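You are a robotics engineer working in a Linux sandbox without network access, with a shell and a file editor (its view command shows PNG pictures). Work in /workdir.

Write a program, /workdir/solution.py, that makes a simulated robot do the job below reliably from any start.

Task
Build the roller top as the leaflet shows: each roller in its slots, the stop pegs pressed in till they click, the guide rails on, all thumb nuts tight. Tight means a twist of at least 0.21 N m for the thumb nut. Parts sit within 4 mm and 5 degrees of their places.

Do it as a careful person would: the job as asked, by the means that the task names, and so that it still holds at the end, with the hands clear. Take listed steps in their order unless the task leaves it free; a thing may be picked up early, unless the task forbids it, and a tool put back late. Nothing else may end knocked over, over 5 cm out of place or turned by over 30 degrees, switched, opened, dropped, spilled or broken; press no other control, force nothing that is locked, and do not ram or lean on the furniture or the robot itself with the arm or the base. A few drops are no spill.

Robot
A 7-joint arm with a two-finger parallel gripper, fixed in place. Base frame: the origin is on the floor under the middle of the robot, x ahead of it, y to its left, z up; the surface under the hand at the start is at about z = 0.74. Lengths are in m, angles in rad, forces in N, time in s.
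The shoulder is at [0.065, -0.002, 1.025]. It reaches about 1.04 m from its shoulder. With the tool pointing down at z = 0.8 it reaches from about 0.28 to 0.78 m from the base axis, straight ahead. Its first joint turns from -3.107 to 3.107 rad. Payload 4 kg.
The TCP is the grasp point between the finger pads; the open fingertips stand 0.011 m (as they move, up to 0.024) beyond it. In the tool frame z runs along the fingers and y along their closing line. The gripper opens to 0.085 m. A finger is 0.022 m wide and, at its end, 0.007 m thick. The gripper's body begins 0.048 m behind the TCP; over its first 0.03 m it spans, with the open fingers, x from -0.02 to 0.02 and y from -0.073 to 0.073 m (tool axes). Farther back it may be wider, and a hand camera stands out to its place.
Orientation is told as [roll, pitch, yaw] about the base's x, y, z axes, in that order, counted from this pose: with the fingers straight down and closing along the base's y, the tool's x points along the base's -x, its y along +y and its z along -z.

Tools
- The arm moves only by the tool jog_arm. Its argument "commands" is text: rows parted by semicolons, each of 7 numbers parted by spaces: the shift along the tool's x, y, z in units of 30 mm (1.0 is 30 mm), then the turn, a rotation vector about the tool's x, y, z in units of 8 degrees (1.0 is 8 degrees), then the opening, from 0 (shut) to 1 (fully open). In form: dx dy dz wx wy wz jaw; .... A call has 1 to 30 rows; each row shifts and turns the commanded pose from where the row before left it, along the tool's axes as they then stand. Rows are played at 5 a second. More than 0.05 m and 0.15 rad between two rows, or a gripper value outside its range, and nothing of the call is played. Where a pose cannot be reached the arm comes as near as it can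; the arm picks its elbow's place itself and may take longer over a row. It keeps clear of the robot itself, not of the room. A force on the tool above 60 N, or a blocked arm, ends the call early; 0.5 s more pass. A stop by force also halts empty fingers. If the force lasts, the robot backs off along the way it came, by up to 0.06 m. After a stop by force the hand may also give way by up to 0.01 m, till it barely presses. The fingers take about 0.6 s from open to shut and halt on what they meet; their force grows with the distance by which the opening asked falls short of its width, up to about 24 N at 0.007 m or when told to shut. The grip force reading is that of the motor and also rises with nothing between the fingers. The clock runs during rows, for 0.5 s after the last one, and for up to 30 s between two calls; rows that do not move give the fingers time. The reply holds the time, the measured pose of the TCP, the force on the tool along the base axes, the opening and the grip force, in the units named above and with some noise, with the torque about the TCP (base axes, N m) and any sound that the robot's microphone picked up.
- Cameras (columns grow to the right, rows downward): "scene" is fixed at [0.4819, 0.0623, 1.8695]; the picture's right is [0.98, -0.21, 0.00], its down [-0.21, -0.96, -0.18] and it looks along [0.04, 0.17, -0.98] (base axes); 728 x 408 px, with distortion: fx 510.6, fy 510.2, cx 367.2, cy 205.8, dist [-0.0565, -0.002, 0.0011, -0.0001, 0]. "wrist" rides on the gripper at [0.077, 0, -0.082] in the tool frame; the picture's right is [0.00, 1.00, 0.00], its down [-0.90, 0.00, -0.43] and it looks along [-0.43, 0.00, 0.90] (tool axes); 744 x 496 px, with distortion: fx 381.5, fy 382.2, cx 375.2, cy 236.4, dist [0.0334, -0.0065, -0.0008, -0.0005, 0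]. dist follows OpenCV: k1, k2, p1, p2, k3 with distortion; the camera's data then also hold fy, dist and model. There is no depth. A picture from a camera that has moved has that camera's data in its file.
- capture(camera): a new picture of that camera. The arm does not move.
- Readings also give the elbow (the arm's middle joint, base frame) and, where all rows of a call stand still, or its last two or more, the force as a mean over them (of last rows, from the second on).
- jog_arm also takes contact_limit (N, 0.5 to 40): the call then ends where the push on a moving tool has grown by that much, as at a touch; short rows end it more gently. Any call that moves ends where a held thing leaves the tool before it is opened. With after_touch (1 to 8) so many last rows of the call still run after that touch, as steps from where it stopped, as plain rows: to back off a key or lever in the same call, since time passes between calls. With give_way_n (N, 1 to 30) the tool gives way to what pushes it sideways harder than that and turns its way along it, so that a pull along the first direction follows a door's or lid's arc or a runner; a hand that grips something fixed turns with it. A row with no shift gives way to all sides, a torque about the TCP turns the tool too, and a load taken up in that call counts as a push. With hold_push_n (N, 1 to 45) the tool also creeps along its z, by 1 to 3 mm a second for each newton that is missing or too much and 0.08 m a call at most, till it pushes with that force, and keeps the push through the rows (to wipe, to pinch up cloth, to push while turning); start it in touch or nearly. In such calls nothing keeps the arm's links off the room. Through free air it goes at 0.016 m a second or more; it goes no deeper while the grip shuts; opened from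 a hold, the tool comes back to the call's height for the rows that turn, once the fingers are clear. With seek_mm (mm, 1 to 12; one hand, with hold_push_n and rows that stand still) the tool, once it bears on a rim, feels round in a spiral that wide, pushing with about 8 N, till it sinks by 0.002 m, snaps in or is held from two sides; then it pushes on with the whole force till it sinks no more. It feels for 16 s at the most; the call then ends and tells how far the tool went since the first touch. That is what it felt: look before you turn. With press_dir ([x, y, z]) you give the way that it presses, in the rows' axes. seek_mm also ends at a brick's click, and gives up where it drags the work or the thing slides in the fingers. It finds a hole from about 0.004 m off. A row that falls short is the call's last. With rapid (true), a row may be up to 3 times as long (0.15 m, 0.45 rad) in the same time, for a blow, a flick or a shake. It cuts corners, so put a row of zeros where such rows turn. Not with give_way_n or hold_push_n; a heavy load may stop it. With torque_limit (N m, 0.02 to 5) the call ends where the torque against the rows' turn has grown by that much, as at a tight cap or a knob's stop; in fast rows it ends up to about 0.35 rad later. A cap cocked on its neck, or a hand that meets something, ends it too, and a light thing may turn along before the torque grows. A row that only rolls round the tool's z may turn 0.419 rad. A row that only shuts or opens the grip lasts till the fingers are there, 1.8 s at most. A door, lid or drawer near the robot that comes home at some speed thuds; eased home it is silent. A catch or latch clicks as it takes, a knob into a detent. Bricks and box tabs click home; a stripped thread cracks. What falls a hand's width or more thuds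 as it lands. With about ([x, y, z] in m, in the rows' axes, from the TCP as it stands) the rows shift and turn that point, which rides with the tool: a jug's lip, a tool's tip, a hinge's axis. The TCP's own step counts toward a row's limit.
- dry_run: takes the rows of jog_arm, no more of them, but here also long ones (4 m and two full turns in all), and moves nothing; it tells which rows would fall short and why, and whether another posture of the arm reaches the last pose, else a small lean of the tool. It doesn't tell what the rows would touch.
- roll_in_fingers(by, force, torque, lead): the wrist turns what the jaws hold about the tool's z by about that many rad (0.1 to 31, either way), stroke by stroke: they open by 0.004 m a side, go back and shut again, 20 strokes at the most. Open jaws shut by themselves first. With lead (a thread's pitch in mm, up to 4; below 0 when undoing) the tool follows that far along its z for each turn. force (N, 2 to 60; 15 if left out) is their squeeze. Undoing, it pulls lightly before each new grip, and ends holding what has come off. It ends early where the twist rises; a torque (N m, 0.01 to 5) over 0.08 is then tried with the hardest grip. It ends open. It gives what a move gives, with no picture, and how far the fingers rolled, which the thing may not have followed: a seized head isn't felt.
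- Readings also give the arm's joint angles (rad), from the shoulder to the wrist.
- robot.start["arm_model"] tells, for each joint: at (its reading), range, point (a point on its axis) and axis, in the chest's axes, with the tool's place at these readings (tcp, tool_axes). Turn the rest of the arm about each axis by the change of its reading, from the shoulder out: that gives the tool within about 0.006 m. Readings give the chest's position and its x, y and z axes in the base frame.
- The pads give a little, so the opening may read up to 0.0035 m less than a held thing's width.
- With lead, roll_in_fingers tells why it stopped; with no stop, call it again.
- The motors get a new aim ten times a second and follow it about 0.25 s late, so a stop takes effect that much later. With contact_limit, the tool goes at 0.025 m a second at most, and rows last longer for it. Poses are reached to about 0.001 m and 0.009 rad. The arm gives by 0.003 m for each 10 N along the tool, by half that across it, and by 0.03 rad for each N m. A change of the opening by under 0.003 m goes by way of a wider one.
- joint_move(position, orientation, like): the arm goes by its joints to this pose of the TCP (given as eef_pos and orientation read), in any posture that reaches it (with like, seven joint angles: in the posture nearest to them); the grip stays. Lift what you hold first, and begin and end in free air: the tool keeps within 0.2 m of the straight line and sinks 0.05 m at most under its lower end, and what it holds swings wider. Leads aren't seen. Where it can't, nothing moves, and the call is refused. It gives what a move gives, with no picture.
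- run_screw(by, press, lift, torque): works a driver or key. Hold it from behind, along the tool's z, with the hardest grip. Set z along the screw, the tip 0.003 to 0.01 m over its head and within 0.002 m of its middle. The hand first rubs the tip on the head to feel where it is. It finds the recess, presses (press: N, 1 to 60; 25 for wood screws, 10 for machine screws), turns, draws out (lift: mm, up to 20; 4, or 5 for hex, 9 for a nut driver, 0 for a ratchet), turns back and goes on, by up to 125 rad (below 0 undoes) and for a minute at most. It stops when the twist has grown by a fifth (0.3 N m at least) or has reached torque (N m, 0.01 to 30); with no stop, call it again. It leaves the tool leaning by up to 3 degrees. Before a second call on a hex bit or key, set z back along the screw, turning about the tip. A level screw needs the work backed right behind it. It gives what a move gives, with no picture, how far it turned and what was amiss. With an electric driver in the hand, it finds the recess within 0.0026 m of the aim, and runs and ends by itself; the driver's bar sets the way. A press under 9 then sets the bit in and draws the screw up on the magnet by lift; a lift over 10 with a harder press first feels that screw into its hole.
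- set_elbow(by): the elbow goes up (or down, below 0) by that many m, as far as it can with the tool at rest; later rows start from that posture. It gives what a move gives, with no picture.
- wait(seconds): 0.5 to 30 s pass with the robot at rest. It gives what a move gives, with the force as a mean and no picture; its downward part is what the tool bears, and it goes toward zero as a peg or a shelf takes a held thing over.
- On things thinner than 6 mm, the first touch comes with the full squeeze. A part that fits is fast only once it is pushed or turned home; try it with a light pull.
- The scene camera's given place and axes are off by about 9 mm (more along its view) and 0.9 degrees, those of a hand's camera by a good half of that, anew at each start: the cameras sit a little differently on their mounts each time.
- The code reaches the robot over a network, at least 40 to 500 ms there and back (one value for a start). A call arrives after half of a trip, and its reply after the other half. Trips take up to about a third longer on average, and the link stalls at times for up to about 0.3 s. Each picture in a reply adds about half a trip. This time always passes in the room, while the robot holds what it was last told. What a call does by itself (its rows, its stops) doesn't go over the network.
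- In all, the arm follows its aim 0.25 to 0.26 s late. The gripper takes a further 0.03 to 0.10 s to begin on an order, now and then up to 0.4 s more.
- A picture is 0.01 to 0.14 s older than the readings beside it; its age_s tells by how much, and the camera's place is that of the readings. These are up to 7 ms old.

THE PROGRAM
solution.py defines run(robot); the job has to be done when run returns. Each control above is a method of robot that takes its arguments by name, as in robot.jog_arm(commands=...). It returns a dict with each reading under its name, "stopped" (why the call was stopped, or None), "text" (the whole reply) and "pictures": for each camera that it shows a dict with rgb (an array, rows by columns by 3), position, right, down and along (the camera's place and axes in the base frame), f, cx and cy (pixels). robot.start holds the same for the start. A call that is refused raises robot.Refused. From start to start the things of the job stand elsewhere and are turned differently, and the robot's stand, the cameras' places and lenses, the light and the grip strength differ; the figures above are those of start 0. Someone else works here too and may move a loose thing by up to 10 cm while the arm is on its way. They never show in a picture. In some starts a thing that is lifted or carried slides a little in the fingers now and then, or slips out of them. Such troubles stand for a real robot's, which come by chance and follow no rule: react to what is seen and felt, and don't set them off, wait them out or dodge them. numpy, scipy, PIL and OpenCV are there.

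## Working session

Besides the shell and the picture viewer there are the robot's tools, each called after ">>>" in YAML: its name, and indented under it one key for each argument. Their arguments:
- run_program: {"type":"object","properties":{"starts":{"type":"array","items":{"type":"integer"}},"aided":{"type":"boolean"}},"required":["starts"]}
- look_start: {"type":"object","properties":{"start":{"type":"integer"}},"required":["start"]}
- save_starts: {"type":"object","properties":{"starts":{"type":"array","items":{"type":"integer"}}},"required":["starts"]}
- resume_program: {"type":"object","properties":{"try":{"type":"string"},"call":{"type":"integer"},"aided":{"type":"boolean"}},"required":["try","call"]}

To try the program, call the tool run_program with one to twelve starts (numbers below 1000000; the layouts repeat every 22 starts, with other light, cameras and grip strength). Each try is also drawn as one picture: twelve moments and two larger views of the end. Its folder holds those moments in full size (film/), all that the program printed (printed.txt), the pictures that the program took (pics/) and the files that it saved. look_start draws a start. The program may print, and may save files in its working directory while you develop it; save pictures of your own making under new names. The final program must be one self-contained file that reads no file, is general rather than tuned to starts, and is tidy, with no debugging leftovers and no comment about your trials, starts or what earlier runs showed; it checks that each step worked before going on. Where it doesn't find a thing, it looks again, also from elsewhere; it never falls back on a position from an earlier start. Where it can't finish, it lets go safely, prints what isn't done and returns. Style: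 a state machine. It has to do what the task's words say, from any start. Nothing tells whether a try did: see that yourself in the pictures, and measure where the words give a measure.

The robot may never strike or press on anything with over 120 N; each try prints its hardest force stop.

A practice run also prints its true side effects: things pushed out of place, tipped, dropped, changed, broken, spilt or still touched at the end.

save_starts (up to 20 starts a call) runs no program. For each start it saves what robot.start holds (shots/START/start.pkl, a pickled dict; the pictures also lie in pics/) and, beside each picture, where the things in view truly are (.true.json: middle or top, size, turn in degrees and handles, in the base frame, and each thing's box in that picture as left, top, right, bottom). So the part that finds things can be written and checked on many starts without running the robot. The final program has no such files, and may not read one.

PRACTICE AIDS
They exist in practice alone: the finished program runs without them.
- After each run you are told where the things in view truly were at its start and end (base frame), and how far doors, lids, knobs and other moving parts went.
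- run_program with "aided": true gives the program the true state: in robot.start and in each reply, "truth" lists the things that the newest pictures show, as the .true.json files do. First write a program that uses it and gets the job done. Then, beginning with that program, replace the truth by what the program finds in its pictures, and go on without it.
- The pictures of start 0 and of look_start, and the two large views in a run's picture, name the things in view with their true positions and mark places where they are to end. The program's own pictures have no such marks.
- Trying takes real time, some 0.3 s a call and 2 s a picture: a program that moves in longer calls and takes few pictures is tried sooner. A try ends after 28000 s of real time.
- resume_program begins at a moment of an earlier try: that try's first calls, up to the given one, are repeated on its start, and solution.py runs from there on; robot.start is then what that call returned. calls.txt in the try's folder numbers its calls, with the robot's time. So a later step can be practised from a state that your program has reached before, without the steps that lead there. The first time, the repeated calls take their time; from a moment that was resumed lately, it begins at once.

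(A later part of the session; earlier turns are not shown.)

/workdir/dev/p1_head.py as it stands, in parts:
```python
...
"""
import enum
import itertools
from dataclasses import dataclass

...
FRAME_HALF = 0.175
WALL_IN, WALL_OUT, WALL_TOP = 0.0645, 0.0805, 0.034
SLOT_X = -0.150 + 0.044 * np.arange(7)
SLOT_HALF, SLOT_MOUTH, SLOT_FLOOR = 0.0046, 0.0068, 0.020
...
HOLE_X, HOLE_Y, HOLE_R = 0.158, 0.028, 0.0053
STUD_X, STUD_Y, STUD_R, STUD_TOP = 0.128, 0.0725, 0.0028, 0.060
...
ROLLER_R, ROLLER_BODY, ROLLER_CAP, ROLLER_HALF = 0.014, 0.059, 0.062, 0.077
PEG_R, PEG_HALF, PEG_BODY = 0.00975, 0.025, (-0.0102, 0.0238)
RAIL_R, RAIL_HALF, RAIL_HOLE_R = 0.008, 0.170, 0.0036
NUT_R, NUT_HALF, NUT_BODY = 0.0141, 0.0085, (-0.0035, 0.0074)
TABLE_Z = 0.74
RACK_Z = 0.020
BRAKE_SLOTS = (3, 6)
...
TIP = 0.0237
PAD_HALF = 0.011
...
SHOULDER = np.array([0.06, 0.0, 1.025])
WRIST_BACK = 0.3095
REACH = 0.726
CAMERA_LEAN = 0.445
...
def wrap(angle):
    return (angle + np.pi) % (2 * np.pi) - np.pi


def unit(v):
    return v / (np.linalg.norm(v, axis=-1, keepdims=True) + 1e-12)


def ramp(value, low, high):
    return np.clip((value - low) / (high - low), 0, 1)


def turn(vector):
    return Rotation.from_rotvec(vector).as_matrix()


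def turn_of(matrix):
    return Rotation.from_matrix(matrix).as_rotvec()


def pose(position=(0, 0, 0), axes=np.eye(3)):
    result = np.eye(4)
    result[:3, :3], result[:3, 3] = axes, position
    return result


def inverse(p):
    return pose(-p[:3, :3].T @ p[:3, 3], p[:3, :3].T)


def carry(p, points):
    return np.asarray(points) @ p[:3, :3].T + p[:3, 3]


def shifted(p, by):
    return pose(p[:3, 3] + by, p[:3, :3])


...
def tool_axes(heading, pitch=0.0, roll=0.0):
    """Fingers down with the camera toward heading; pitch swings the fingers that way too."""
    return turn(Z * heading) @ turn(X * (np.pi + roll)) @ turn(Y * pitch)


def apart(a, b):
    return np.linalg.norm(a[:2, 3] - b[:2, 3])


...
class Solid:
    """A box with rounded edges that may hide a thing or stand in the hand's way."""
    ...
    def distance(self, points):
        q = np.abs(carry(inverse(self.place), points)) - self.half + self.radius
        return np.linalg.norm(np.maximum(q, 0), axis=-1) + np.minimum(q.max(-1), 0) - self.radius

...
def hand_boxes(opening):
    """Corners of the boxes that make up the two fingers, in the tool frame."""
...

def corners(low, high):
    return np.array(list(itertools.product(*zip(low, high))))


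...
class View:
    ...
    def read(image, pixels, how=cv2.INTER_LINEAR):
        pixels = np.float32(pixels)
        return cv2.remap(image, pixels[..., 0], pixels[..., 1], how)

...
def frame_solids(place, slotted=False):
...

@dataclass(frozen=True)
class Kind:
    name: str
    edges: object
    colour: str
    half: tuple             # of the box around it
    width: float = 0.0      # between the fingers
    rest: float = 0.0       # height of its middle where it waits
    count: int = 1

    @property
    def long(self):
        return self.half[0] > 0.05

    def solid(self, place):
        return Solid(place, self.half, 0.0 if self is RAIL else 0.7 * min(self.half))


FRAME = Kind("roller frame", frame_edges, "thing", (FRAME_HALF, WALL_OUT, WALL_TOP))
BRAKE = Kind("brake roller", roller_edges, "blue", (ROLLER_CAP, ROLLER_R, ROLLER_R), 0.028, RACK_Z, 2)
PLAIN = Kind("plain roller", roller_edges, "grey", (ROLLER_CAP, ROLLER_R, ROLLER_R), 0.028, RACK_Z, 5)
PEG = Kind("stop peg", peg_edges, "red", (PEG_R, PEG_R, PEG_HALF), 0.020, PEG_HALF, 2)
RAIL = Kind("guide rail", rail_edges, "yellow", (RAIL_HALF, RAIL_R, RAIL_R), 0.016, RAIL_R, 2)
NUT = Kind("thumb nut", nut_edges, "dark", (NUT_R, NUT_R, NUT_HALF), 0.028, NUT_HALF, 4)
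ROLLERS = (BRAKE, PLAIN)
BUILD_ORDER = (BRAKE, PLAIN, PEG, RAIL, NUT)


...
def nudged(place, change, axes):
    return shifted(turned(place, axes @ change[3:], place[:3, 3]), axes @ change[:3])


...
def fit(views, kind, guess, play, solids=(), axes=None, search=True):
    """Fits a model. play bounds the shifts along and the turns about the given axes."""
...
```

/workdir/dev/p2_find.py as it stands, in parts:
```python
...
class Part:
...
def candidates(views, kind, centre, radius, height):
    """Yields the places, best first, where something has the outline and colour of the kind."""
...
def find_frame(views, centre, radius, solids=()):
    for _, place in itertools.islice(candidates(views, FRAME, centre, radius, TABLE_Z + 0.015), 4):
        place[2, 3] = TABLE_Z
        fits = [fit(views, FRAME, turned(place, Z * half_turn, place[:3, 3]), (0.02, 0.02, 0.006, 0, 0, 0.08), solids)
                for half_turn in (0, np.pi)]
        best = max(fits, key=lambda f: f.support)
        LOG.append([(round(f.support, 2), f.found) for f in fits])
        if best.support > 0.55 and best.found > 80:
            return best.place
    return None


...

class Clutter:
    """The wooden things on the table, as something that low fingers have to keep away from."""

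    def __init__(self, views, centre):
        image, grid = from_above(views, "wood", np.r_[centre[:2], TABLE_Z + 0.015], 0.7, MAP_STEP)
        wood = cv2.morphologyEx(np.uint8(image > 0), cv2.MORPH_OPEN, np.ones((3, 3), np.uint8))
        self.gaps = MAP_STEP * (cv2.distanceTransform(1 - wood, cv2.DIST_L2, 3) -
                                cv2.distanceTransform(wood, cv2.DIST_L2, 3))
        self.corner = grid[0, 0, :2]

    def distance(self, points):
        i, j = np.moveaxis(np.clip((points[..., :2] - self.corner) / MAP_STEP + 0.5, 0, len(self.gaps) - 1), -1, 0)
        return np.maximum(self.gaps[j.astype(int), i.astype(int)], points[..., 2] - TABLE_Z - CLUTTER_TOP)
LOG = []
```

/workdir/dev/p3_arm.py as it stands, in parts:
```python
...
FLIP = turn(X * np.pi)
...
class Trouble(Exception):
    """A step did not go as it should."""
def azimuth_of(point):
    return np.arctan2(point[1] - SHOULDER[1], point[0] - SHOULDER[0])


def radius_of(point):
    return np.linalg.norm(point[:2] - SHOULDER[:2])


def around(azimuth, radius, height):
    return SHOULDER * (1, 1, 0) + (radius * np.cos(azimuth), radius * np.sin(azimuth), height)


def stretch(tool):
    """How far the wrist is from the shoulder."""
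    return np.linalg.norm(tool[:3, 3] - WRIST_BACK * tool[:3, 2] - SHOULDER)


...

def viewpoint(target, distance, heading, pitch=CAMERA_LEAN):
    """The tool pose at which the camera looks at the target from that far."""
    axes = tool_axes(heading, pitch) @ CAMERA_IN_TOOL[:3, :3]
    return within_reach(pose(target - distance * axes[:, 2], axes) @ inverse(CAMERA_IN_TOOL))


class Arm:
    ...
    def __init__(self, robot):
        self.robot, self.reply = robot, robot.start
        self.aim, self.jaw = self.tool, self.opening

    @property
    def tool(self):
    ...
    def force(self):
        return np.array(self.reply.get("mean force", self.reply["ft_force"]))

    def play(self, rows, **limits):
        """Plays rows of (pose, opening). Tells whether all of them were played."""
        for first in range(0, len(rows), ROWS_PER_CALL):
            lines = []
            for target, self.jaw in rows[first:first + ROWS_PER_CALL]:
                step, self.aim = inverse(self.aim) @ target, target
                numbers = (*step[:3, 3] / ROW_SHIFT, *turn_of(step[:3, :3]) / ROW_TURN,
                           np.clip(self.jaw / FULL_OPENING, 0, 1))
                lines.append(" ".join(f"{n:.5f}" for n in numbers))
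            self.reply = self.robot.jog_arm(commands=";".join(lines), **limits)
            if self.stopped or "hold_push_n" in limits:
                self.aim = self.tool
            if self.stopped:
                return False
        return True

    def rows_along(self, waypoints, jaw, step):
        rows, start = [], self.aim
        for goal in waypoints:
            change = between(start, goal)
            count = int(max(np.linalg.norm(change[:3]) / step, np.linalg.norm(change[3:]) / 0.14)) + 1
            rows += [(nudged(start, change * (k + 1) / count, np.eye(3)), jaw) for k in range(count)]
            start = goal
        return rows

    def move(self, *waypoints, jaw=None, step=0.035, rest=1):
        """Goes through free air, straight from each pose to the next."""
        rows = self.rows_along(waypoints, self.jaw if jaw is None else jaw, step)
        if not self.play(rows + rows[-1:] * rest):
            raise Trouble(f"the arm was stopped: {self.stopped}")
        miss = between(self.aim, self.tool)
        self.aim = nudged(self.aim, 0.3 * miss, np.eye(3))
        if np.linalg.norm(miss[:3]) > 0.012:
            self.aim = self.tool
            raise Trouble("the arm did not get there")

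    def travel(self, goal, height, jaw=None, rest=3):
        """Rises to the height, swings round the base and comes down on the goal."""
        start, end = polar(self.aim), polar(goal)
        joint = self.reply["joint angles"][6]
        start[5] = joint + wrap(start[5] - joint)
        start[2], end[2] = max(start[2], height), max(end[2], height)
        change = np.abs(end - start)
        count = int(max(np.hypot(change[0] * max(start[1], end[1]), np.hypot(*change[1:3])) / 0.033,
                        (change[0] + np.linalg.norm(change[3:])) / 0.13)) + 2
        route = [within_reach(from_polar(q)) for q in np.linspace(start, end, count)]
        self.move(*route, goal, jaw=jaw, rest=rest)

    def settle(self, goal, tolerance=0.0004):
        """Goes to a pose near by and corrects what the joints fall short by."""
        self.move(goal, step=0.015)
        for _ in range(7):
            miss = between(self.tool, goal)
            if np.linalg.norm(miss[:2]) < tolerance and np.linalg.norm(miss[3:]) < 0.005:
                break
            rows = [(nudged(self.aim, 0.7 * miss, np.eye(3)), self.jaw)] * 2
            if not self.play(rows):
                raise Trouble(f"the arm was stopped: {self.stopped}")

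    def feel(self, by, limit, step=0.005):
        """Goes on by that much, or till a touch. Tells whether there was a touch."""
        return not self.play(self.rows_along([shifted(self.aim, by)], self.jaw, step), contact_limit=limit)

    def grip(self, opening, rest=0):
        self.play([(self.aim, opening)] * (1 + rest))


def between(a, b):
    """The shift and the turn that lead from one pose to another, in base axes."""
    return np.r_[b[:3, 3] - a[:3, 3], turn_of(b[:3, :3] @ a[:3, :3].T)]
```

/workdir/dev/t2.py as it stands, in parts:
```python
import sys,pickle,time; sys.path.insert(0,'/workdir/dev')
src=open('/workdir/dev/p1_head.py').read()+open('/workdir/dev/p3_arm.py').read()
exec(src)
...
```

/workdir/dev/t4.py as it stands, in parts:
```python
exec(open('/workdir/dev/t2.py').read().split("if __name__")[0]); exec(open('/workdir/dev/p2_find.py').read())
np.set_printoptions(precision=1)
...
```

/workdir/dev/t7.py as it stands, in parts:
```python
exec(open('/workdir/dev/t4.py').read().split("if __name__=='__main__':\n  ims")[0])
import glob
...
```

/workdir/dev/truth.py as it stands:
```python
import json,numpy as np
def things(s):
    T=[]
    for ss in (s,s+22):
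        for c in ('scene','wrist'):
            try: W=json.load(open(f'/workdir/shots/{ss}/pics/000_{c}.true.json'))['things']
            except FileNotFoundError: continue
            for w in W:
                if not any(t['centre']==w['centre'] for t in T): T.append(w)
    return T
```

```bash
cd /workdir; python3 - <<'E'
s=open('dev/p1_head.py').read()
old=s[s.index("@dataclass(frozen=True)\nclass Kind"):s.index("ROLLERS = (BRAKE")]
new='''@dataclass(frozen=True)
class Kind:
    name: str
    edges: object
    colour: str
    half: tuple             # of the box around it
    width: float = 0.0      # between the fingers
    rest: float = 0.0       # height of its middle where it waits
    low: float = 0.0        # how far under its middle the fingertips may reach
    entry: float = 0.0      # how far over its seat it first meets the frame

    @property
    def long(self):
        return self.half[0] > 0.05

    def solid(self, place):
        return Solid(place, self.half, 0.0 if self is RAIL else 0.7 * min(self.half))


ROLLER_BOX = (ROLLER_CAP, ROLLER_R, ROLLER_R)
FRAME = Kind("roller frame", frame_edges, "thing", (FRAME_HALF, WALL_OUT, WALL_TOP))
BRAKE = Kind("brake roller", roller_edges, "blue", ROLLER_BOX, 0.028, RACK_Z, 0.012, 0.014)
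PLAIN = Kind("plain roller", roller_edges, "grey", ROLLER_BOX, 0.028, RACK_Z, 0.012, 0.014)
PEG = Kind("stop peg", peg_edges, "red", (PEG_R, PEG_R, PEG_HALF), 0.020, PEG_HALF, 0.001, 0.015)
RAIL = Kind("guide rail", rail_edges, "yellow", (RAIL_HALF, RAIL_R, RAIL_R), 0.016, RAIL_R, 0.003, 0.026)
NUT = Kind("thumb nut", nut_edges, "dark", (NUT_R, NUT_R, NUT_HALF), 0.028, NUT_HALF, 0.006, 0.010)
'''
s=s.replace(old,new)
s=s.replace("WRIST_BACK = 0.3095\nREACH = 0.726","UPPER_ARM, FOREARM, WRIST_BACK = 0.4208, 0.3145, 0.3095\nNEAREST, REACH, MOST_TWIST = 0.26, 0.726, 2.6")
s=s.replace('''def corners(low, high):''','''HAND_BODY = (((-0.020, -0.073, -0.078), (0.020, 0.073, -0.048)), ((-0.040, -0.064, -0.150), (0.040, 0.064, -0.078)),
             ((0.040, -0.045, -0.125), (0.102, 0.045, -0.070)), ((-0.062, -0.030, -0.130), (-0.040, 0.030, -0.088)),
             ((-0.048, -0.048, -0.330), (0.082, 0.048, -0.150)))


def skin(low, high, spacing):
    """Points on the faces of a box."""
    ticks = [np.linspace(a, b, int(abs(b - a) / spacing) + 2) for a, b in zip(low, high)]
    points = np.array(list(itertools.product(*ticks)))
    return points[(np.isclose(points, low) | np.isclose(points, high)).any(1)]


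@functools.lru_cache(maxsize=None)
def hand_points(opening):
    return np.vstack([skin(*box, 0.009) for box in hand_boxes(opening)] + [skin(*box, 0.025) for box in HAND_BODY])


def corners(low, high):''').replace("import enum\n","import enum\nimport functools\n")
open('dev/p1_head.py','w').write(s)

s=open('dev/p2_find.py').read()
s=s.replace("        LOG.append([(round(f.support, 2), f.found) for f in fits])\n","        log('frame?', [(f.support, f.found) for f in fits])  #D\n").replace("LOG = []\n","")
s=s.replace('''class Clutter:''','''def over_frame(frame, place, margin=0.0):
    return (np.abs(carry(inverse(frame), place[:3, 3])[:2]) < np.array(FRAME.half[:2]) + margin).all()


def find_parts(views, kind, wanted, frame, solids):
    """As many as are wanted of the parts of a kind that wait on the table."""
    height = TABLE_Z + kind.rest
    play = (0.012, 0.008, 0.006, 0, 0, 0.06) if kind.long else (0.008, 0.008, 0.002, 0, 0, 0)
    found = []
    for score, place in itertools.islice(candidates(views, kind, frame[:3, 3], 0.66, height), 14):
        if len(found) == wanted:
            break
        if over_frame(frame, place, 0.012 * (kind is PLAIN)):
            continue
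        result = fit(views, kind, place, play, solids)
        log('cand', kind.name, score, result.support, result.found, result.place[:3, 3])  #D
        if result.found >= 20 and result.support > 0.5 and result.support + score > 1.2 and \\
                all(apart(result.place, part.place) > kind.width for part in found):
            found.append(Part(kind, result.place))
    return found


class Clutter:''')
open('dev/p2_find.py','w').write(s)

s=open('dev/p3_arm.py').read()
old=s[s.index("def stretch(tool):"):s.index("def viewpoint(")]
new='''def between(a, b):
    """The shift and the turn that lead from one pose to another, in base axes."""
    return np.r_[b[:3, 3] - a[:3, 3], turn_of(b[:3, :3] @ a[:3, :3].T)]


def posture(tool):
    """With the elbow up: the wrist's distance from the shoulder, the upper arm's lean, the wrist's bend."""
    wrist = tool[:3, 3] - WRIST_BACK * tool[:3, 2] - SHOULDER
    stretch = np.linalg.norm(wrist)
    slope = np.arccos(wrist[2] / stretch)
    upper, fore = (np.arccos(np.clip((a * a + stretch ** 2 - b * b) / (2 * a * stretch), -1, 1))
                   for a, b in ((UPPER_ARM, FOREARM), (FOREARM, UPPER_ARM)))
    outward = unit(wrist * (1, 1, 0))
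    return stretch, slope - upper, np.pi - slope - fore - np.arctan2(tool[:3, 2] @ outward, -tool[2, 2])


def within_reach(tool):
    """The pose, shifted in or out as far as the arm needs to reach it at ease."""
    outward = 0.003 * turn(Z * azimuth_of(tool[:3, 3])) @ X
    for _ in range(100):
        stretch, lean, _ = posture(tool)
        if stretch > REACH:
            tool = shifted(tool, -outward)
        elif stretch < NEAREST or lean < 0.28:
            tool = shifted(tool, outward)
        else:
            break
    return tool


def polar(tool):
    """Azimuth, radius, height, twist (0 with the camera outward), pitch and roll."""
    azimuth = azimuth_of(tool[:3, 3])
    heading, roll, pitch = Rotation.from_matrix(tool[:3, :3] @ FLIP).as_euler("ZXY")
    return np.array([azimuth, radius_of(tool[:3, 3]), tool[2, 3], wrap(heading - azimuth), -pitch, roll])


def from_polar(q):
    return pose(around(*q[:3]), tool_axes(q[0] + q[3], q[4], q[5]))


'''
s=s.replace(old,new)
s=s[:s.rindex("\n\ndef between(a, b):")]
old=s[s.index("    def travel(self"):s.index("    def settle(self")]
new='''    def travel(self, goal, height, jaw=None, rest=3):
        """Rises to the height, swings round the base and comes down on the goal."""
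        self.raise_elbow()
        start, end = polar(self.aim), polar(goal)
        joint = self.reply["joint angles"][6]
        start[3] = joint + wrap(start[3] - joint)
        start[2], end[2] = max(start[2], height), max(end[2], height)
        change = np.abs(end - start)
        count = int(max(np.hypot(change[0] * max(start[1], end[1]), np.hypot(*change[1:3])) / 0.033,
                        (change[0] + np.linalg.norm(change[3:])) / 0.13)) + 2
        route = [self.drawn_in(within_reach(from_polar(q))) for q in np.linspace(start, end, count)]
        self.move(route[0])
        self.move(*route[1:], goal, jaw=jaw, rest=rest)

    def drawn_in(self, tool):
        """The pose, drawn toward the base till the hand is clear of what stands tall."""
        inward = -0.005 * turn(Z * azimuth_of(tool[:3, 3])) @ X
        for _ in range(30):
            if all(solid.distance(carry(tool, hand_points(0.05))).min() > 0.015 for solid in self.keep_off):
                break
            tool = shifted(tool, inward)
        return tool

    def raise_elbow(self):
        wrist = carry(self.tool, -WRIST_BACK * Z)
        if abs((self.reply["elbow"] - SHOULDER) @ unit(np.cross(Z, wrist - SHOULDER))) > 0.1:
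            log('elbow', self.reply['elbow'], self.reply['joint angles'])  #D
            self.reply = self.robot.set_elbow(by=0.2)
            self.aim = self.tool
            log('   ->', self.reply['elbow'], self.reply['joint angles'])  #D

'''
s=s.replace(old,new)
s=s.replace("        self.aim, self.jaw = self.tool, self.opening\n","        self.aim, self.jaw = self.tool, self.opening\n        self.keep_off, self.heard = [], \"\"\n")
s=s.replace('''            if self.stopped or "hold_push_n" in limits:''','''            self.heard += str(self.reply.get("heard", ""))
            trace(self, limits)  #D
            if self.stopped or "hold_push_n" in limits:''')
s=s.replace('''raise Trouble("the arm did not get there")''','''log(self.reply['text'])  #D
            raise Trouble("the arm did not get there")''')
s=s.replace("        self.move(route[0])\n        self.move(*route[1:], goal, jaw=jaw, rest=rest)\n","""        rise = self.rows_along(route[:1], self.jaw, 0.02)
        self.run(rise + self.rows_along(route[1:] + [goal], self.jaw if jaw is None else jaw, 0.035, route[0]), rest)
""")
old=s[s.index("    def rows_along(self"):s.index("        if not self.play(rows + rows[-1:] * rest):")]
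new='''    def rows_along(self, waypoints, jaw, step, start=None):
        rows, start = [], self.aim if start is None else start
        for goal in waypoints:
            change = between(start, goal)
            count = int(max(np.linalg.norm(change[:3]) / step, np.linalg.norm(change[3:]) / 0.14)) + 1
            rows += [(nudged(start, change * (k + 1) / count, np.eye(3)), jaw) for k in range(count)]
            start = goal
        return rows

    def move(self, *waypoints, jaw=None, step=0.035, rest=1):
        """Goes through free air, straight from each pose to the next."""
        self.run(self.rows_along(waypoints, self.jaw if jaw is None else jaw, step), rest)

    def run(self, rows, rest):
'''
s=s.replace(old,new)
open('dev/p3_arm.py','w').write(s)
E
cat > dev/p4_plan.py <<'E'


# ---------------------------------------------------------------------------------- planning

RAIL_GRIP_OFFSET = 0.052    # brings a hole of the held rail into the picture
HEADINGS = np.linspace(0, 2 * np.pi, 24, endpoint=False)


@dataclass(eq=False)
class Seat:
    name: str
    kind: Kind
    local: np.ndarray
    filled: bool = False
    fast: bool = False


def make_seats():
    seats = [Seat(f"slot {k + 1}", BRAKE if k in BRAKE_SLOTS else PLAIN,
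                  pose((x, 0, SLOT_FLOOR + ROLLER_PIN_R), turn(Z * np.pi / 2))) for k, x in enumerate(SLOT_X)]
    for side, s in (("left", 1), ("right", -1)):
        seats.append(Seat(f"the {side} hole", PEG, pose((HOLE_X, s * HOLE_Y, PEG_SEAT_Z))))
        seats.append(Seat(f"the {side} wall", RAIL, pose((0, s * STUD_Y, WALL_TOP + RAIL_R))))
        seats += [Seat(f"the {end} {side} stud", NUT, pose((x, s * STUD_Y, WALL_TOP + 2 * RAIL_R + NUT_HALF)))
                  for end, x in (("front", STUD_X), ("rear", -STUD_X))]
    return seats


def strain(tool):
    """How awkward it is for the arm to work at this pose and a little above it."""
    stretch, lean, bend = posture(tool)
    highest, twist = posture(shifted(tool, 0.035 * Z))[0], abs(polar(tool)[3])
    if stretch < NEAREST or max(stretch, highest) > REACH or twist > MOST_TWIST:
        return np.inf
    return 0.05 * twist + 0.6 * ramp(twist, 2.1, MOST_TWIST) + ramp(bend, 0.45, 0.0) + ramp(lean, 0.35, 0.1) + \
        0.2 * ramp(highest, REACH - 0.015, REACH)


def crowding(tool, opening, solids):
    """How near the hand comes to things."""
    points = carry(tool, hand_points(round(opening, 3)))
    gaps = np.array([solid.distance(points).min() for solid in solids] + [1.0])
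    return (1.5 * ramp(gaps, 0.010, 0.0) ** 2 + 800 * np.maximum(0.001 - gaps, 0)).sum()


def lowered(point, axes, opening, floor):
    """The pose with the tool's axis through the point and the lowest corner of a fingertip at floor."""
    droop = PAD_HALF * abs(axes[2, 0]) + (opening / 2 + 0.0075) * abs(axes[2, 1])
    beyond = (point[2] - droop - floor) / -axes[2, 2]
    return pose(point + (beyond - TIP) * axes[:, 2], axes)


def grasps(part):
    """Yields the ways to take hold of a part: (cost, pose of the tool, opening on the way down)."""
    kind, place = part.kind, part.place
    floor = place[2, 3] - kind.low
    if kind in ROLLERS:
        for side, pitch, roll, along, room in itertools.product(
                (0, np.pi), (-0.2, 0, 0.15, 0.3, 0.45, 0.6, 0.75), (0, -0.08, 0.08, -0.16, 0.16, -0.24, 0.24),
                (0, -0.022), (0.018, 0.010)):
            ahead = place[:3, :3] @ turn(Z * side)
            tool = lowered(place[:3, 3] + along * ahead[:, 0], ahead @ tool_axes(0, pitch, roll), kind.width + room, floor)
            yield abs(pitch) + 5 * abs(roll) + 15 * abs(along) + 40 * (0.018 - room), tool, kind.width + room
    elif kind is RAIL:
        for side, pitch, along, room in itertools.product(
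                (0, np.pi), (0, 0.1, 0.2, 0.3), (RAIL_GRIP_OFFSET, 0.07, 0.03, 0), (0.018, 0.010, 0.006)):
            ahead = place[:3, :3] @ turn(Z * side)
            tool = lowered(place[:3, 3] + along * ahead[:, 0], ahead @ tool_axes(0, pitch), kind.width + room, floor)
            yield 2 * pitch + 0.8 * (along != RAIL_GRIP_OFFSET) + 40 * (0.018 - room), tool, kind.width + room
    else:
        middle = place[:3, 3] + Z * (0.011 if kind is PEG else 0.0015)
        for heading, pitch, room in itertools.product(HEADINGS, (-0.2, 0, 0.1, 0.2, 0.3, 0.4, 0.5, 0.6), (0.018, 0.010)):
            tool = lowered(middle, tool_axes(heading, pitch), kind.width + room, floor)
            yield 2.5 * abs(pitch) + 40 * (0.018 - room), tool, kind.width + room


def in_hand(tool, part):
    """The part's pose in the tool frame, once the closing pads have squared it up."""
    held = inverse(tool) @ part.place
    if part.kind.long:
        x = unit(held[:3, 0] * (1, 0, 1))
        x *= np.sign(x[0])
    else:
        x = np.cross(-Y, unit(held[:3, 2] * (1, 0, 1)))
    return pose(held[:3, 3] * (1, 0, 1), np.c_[x, -Y, np.cross(x, -Y)])


def placings(kind, held, target, solids):
    """The poses of the tool that bring the held part onto the target, as (cost, pose)."""
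    found = []
    for angle in (0, np.pi) if kind.long else HEADINGS:
        tool = target @ pose(axes=turn(Z * angle)) @ inverse(held)
        cost = strain(shifted(tool, Z * max(kind.entry - 0.02, 0)))
        if cost < np.inf:
            found.append((cost + crowding(tool, kind.width + 0.005, solids), tool))
    return found


def nearest_placing(kind, options, tool):
    """The best of the placings, given that the part has to be swung there from the tool's pose."""
    twist = polar(tool)[3]
    weight = 0.5 if kind is RAIL else 0.1
    return min(((cost + weight * abs(polar(goal)[3] - twist), goal) for cost, goal in options),
               key=lambda option: option[0], default=(np.inf, None))


@dataclass
class Job:
    """One part on its way to one seat."""
    part: Part
    seat: Seat
    grasp: np.ndarray
    opening: float
    held: np.ndarray
    goal: np.ndarray
    cost: float
    misses: int = 0


def plan(part, seats, frame, near_part, near_seat):
    """The best grasp of a part and seat for it, or None if the arm can reach none."""
    ways = sorted(((cost + strain(tool), tool, opening) for cost, tool, opening in grasps(part)), key=lambda w: w[0])
    best, known = None, {}
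    for cost, tool, opening in ways:
        bound = best.cost if best else 20.0
        if cost >= bound:
            break
        cost += crowding(tool, opening, near_part)
        held = in_hand(tool, part)
        for seat in seats if cost < bound else ():
            key = (seat, (np.round(held * 500) + 0.0).tobytes())
            if key not in known:
                known[key] = placings(part.kind, held, frame @ seat.local, near_seat)
            more, goal = nearest_placing(part.kind, known[key], tool)
            if cost + more < bound:
                best = Job(part, seat, tool, opening, held, goal, cost + more)
                bound = best.cost
    return best
E
sed -i 's/^ROLLER_R, ROLLER_BODY, ROLLER_CAP, ROLLER_HALF = .*/ROLLER_R, ROLLER_BODY, ROLLER_CAP, ROLLER_PIN_R = 0.014, 0.059, 0.062, 0.004/; s/^HOLE_X, HOLE_Y, HOLE_R = .*/HOLE_X, HOLE_Y, HOLE_R, PEG_SEAT_Z = 0.158, 0.028, 0.0053, 0.037/' dev/p1_head.py
cat > dev/dbg.py <<'E'


# DEBUG
import pickle, time
_L = open('log.txt', 'w')
_NOW = [0.0]
def _f(x):
    if isinstance(x, (float, np.floating)): return '%.4g' % x if abs(x) < 1 else '%.2f' % x
    if isinstance(x, np.ndarray): return '[' + ' '.join(_f(v) for v in x.round(4).ravel()) + ']'
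    if isinstance(x, (list, tuple)): return '(' + ' '.join(_f(v) for v in x) + ')'
    return str(x)
def log(*a):
    print('%6.1f' % _NOW[0], *[_f(x) for x in a], file=_L, flush=True)
def trace(arm, limits):
    r = arm.reply; _NOW[0] = r['time_s']
    log('      .', limits or '', np.array(r['eef_pos']), 'e', (between(arm.aim, arm.tool) * 1e3).round(1), 'F', arm.force.round(1), 'T', np.array(r['wrist_torque']), 'o', r['opening'], r['grasp_force'], r.get('heard', ''), (r['stopped'] or '')[:110])
_N = [0]
def keep(view, reply, builder):
    _N[0] += 1
    job = builder.job
    pickle.dump(dict(picture={k: v for k, v in view.picture.items() if k != 'rgb'}, png=cv2.imencode('.png', view.picture['rgb'][:, :, ::-1])[1], tool=view.tool, opening=view.opening,
                     mount=builder.mount, tint=builder.tint, frame=builder.frame, truth=reply.get('truth'), held=job and job.held, kind=job and job.part.kind.name,
                     place=job and job.part.place, filled=[s.filled for s in builder.seats]), open('v%03d.pkl' % _N[0], 'wb'))
    log('picture', _N[0])
    _T[0] = reply.get('truth') or []
_T = [[]]
def near(kind, place):
    ts = [t for t in _T[0] if t['name'] == kind.name]
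    if not ts: return ''
    t = min(ts, key=lambda t: np.linalg.norm(t['centre'] - place[:3, 3]))
    return 'true-est', ((t['centre'] - place[:3, 3]) * 1e3).round(1), t['yaw'], t.get('tilt')
E
cat > dev/t8.py <<'E'
import sys; sys.path.insert(0,'/workdir/dev')
for f in ('p1_head','p2_find','p3_arm','p4_plan'): exec(open(f'/workdir/dev/{f}.py').read())
from truth import things
import time
K={k.name:k for k in BUILD_ORDER}
for s in map(int,sys.argv[1:]):
    T=things(s); f=[t for t in T if 'frame' in t['name']][0]; F=pose((*f['centre'][:2],.74),turn(Z*np.radians(f['yaw'])))
    parts=[]
    for t in T:
        if t['name'] in K:
            p=Part(K[t['name']],pose(t['centre'],turn(Z*np.radians(t['yaw']+90*('roller' in t['name']))*K[t['name']].long)))
            if all(apart(p.place,q.place)>.01 for q in parts): parts.append(p)
    seats=make_seats(); out=[]; t0=time.time()
    for kind in BUILD_ORDER:
        for p in sorted([p for p in parts if p.kind is kind],key=lambda p:-radius_of(p.place[:3,3])):
            free=[x for x in seats if x.kind is kind and not x.filled]
            if not free: break
            fixed=frame_solids(F)+[x.kind.solid(F@x.local) for x in seats if x.filled]
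            j=plan(p,free,F,[q for q in fixed+[q.solid for q in parts if q is not p] if apart(q.place,p.place)<max(q.half)+.2],fixed)
            if j is None: out.append(kind.name[:2]+' NONE'); continue
            j.seat.filled=True; parts.remove(p); a=polar(j.grasp); b=polar(j.goal)
            if j.cost>1: out.append('%s r%.2f c%.1f t%.1f p%.2f r%.2f o%d>t%.1f %s'%(kind.name[:2],a[1],j.cost,a[3],a[4],a[5],j.opening*1e3,b[3],j.seat.name.replace('the ','')))
    print(s,round(time.time()-t0),' | '.join(out))
E
python3 dev/t8.py 0 1 2 5 7 13 16 19
```

```text
0 13 br r0.81 c1.4 t0.9 p0.30 r-0.16 o46>t0.4 slot 4 | br r0.59 c2.2 t-0.1 p0.15 r0.24 o46>t0.6 slot 7 | pl r0.84 c2.9 t1.0 p0.45 r-0.24 o46>t0.3 slot 2 | pl r0.77 c3.0 t0.9 p0.30 r0.00 o46>t0.5 slot 6 | pl r0.63 c2.7 t-0.4 p0.00 r0.00 o46>t0.2 slot 1 | pl r0.61 c5.0 t-0.3 p0.00 r0.00 o46>t0.3 slot 3 | pl r0.60 c5.0 t-0.2 p0.00 r0.00 o46>t0.4 slot 5 | gu r0.54 c1.3 t-1.0 p0.20 r-0.00 o34>t-1.1 right wall | gu r0.49 c1.6 t-1.0 p0.30 r-0.00 o34>t-1.2 left wall | th r0.43 c1.3 t-1.3 p0.40 r0.00 o46>t-0.8 front left stud
1 17 br r0.65 c2.1 t-0.3 p0.00 r0.24 o46>t0.3 slot 7 | pl r0.70 c2.7 t0.8 p-0.00 r-0.00 o46>t0.2 slot 6 | pl r0.70 c2.6 t-0.5 p-0.00 r-0.00 o46>t-0.1 slot 2 | pl r0.67 c4.9 t-0.4 p-0.00 r-0.00 o46>t0.0 slot 3 | pl r0.62 c5.0 t0.7 p-0.00 r-0.00 o46>t0.2 slot 5 | gu r0.46 c1.3 t-1.4 p0.20 r-0.00 o34>t-1.4 right wall | gu r0.40 c1.3 t-1.4 p0.20 r-0.00 o34>t-1.4 left wall
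2 15 br r0.56 c2.1 t-0.1 p-0.00 r0.24 o46>t0.5 slot 7 | pl r0.76 c1.1 t0.8 p0.15 r-0.08 o46>t0.2 slot 2 | pl r0.70 c3.4 t0.6 p0.00 r0.00 o38>t0.5 slot 6 | pl r0.60 c2.6 t-0.4 p-0.00 r-0.00 o46>t0.1 slot 1 | pl r0.58 c5.0 t-0.3 p-0.00 r-0.00 o46>t0.2 slot 3 | pl r0.56 c5.0 t-0.2 p-0.00 r-0.00 o46>t0.4 slot 5 | gu r0.43 c1.9 t1.9 p0.20 r-0.00 o22>t1.9 right wall | gu r0.35 c1.4 t1.9 p0.30 r0.00 o34>t1.8 left wall
5 14 br r0.52 c2.1 t0.1 p-0.00 r0.24 o46>t0.4 slot 7 | pl r0.73 c2.8 t0.3 p0.15 r0.00 o46>t0.3 slot 5 | pl r0.53 c2.6 t-0.2 p-0.00 r-0.00 o46>t-0.0 slot 1 | pl r0.52 c4.9 t-0.1 p-0.00 r-0.00 o46>t0.1 slot 3 | pl r0.52 c4.9 t-0.0 p-0.00 r-0.00 o46>t0.4 slot 6 | gu r0.34 c5.2 t1.9 p0.30 r-0.00 o26>t1.8 right wall | gu r0.33 c1.5 t2.0 p0.30 r-0.00 o34>t1.7 left wall
7 19 br r0.52 c2.2 t-0.6 p-0.00 r0.24 o46>t0.4 slot 7 | pl r0.64 c2.7 t-0.8 p0.00 r-0.00 o46>t-0.1 slot 1 | pl r0.63 c2.6 t0.5 p-0.00 r-0.00 o46>t0.3 slot 6 | pl r0.60 c5.0 t-0.8 p0.00 r-0.00 o46>t0.0 slot 3 | pl r0.56 c5.0 t-0.7 p0.00 r-0.00 o46>t0.2 slot 5 | gu r0.38 c1.6 t-1.2 p0.20 r-0.00 o34>t-1.3 right wall | gu r0.31 c1.5 t1.6 p0.30 r-0.00 o34>t1.6 left wall
13 17 br r0.63 c2.1 t-0.3 p-0.00 r0.24 o46>t0.3 slot 7 | pl r0.72 c2.8 t0.3 p0.15 r-0.00 o46>t0.3 slot 6 | pl r0.71 c2.7 t-0.5 p0.00 r-0.00 o46>t-0.1 slot 1 | pl r0.68 c4.9 t-0.4 p0.00 r-0.00 o46>t0.1 slot 3 | pl r0.65 c5.0 t-0.4 p0.00 r-0.00 o46>t0.2 slot 5 | gu r0.55 c1.4 t-1.3 p0.20 r-0.00 o34>t-1.3 right wall | gu r0.48 c3.0 t-1.4 p0.30 r-0.00 o34>t-1.4 left wall | th r0.84 c1.3 t0.1 p0.40 r0.00 o46>t-1.2 front right stud | th r0.48 c1.1 t-1.2 p0.30 r-0.00 o46>t-1.0 front left stud
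16 16 br r0.54 c2.1 t-0.4 p-0.00 r0.24 o46>t0.4 slot 7 | pl r0.70 c2.6 t0.6 p-0.00 r-0.00 o46>t0.3 slot 6 | pl r0.63 c2.7 t-0.6 p0.00 r-0.00 o46>t-0.0 slot 1 | pl r0.60 c5.0 t-0.6 p0.00 r-0.00 o46>t0.1 slot 3 | pl r0.57 c5.0 t-0.5 p0.00 r-0.00 o46>t0.2 slot 5 | st r0.87 c1.5 t0.0 p0.50 r0.00 o38>t-0.6 left hole | gu r0.51 c1.4 t-1.0 p0.20 r-0.00 o34>t-1.3 right wall | gu r0.37 c1.4 t1.9 p0.30 r-0.00 o34>t1.7 left wall
19 14 br r0.57 c2.2 t-0.4 p-0.00 r-0.24 o46>t-0.2 slot 7 | pl r0.66 c2.6 t0.0 p-0.00 r-0.00 o46>t0.1 slot 3 | pl r0.65 c2.7 t-0.6 p0.00 r0.00 o46>t-0.1 slot 6 | pl r0.62 c4.9 t-0.5 p0.00 r0.00 o46>t-0.0 slot 5 | pl r0.59 c5.0 t-0.4 p0.00 r0.00 o46>t0.2 slot 2 | gu r0.42 c1.3 t-1.6 p0.30 r-0.00 o34>t-1.5 right wall | gu r0.30 c1.6 t-1.5 p0.30 r-0.00 o34>t-1.5 left wall
```

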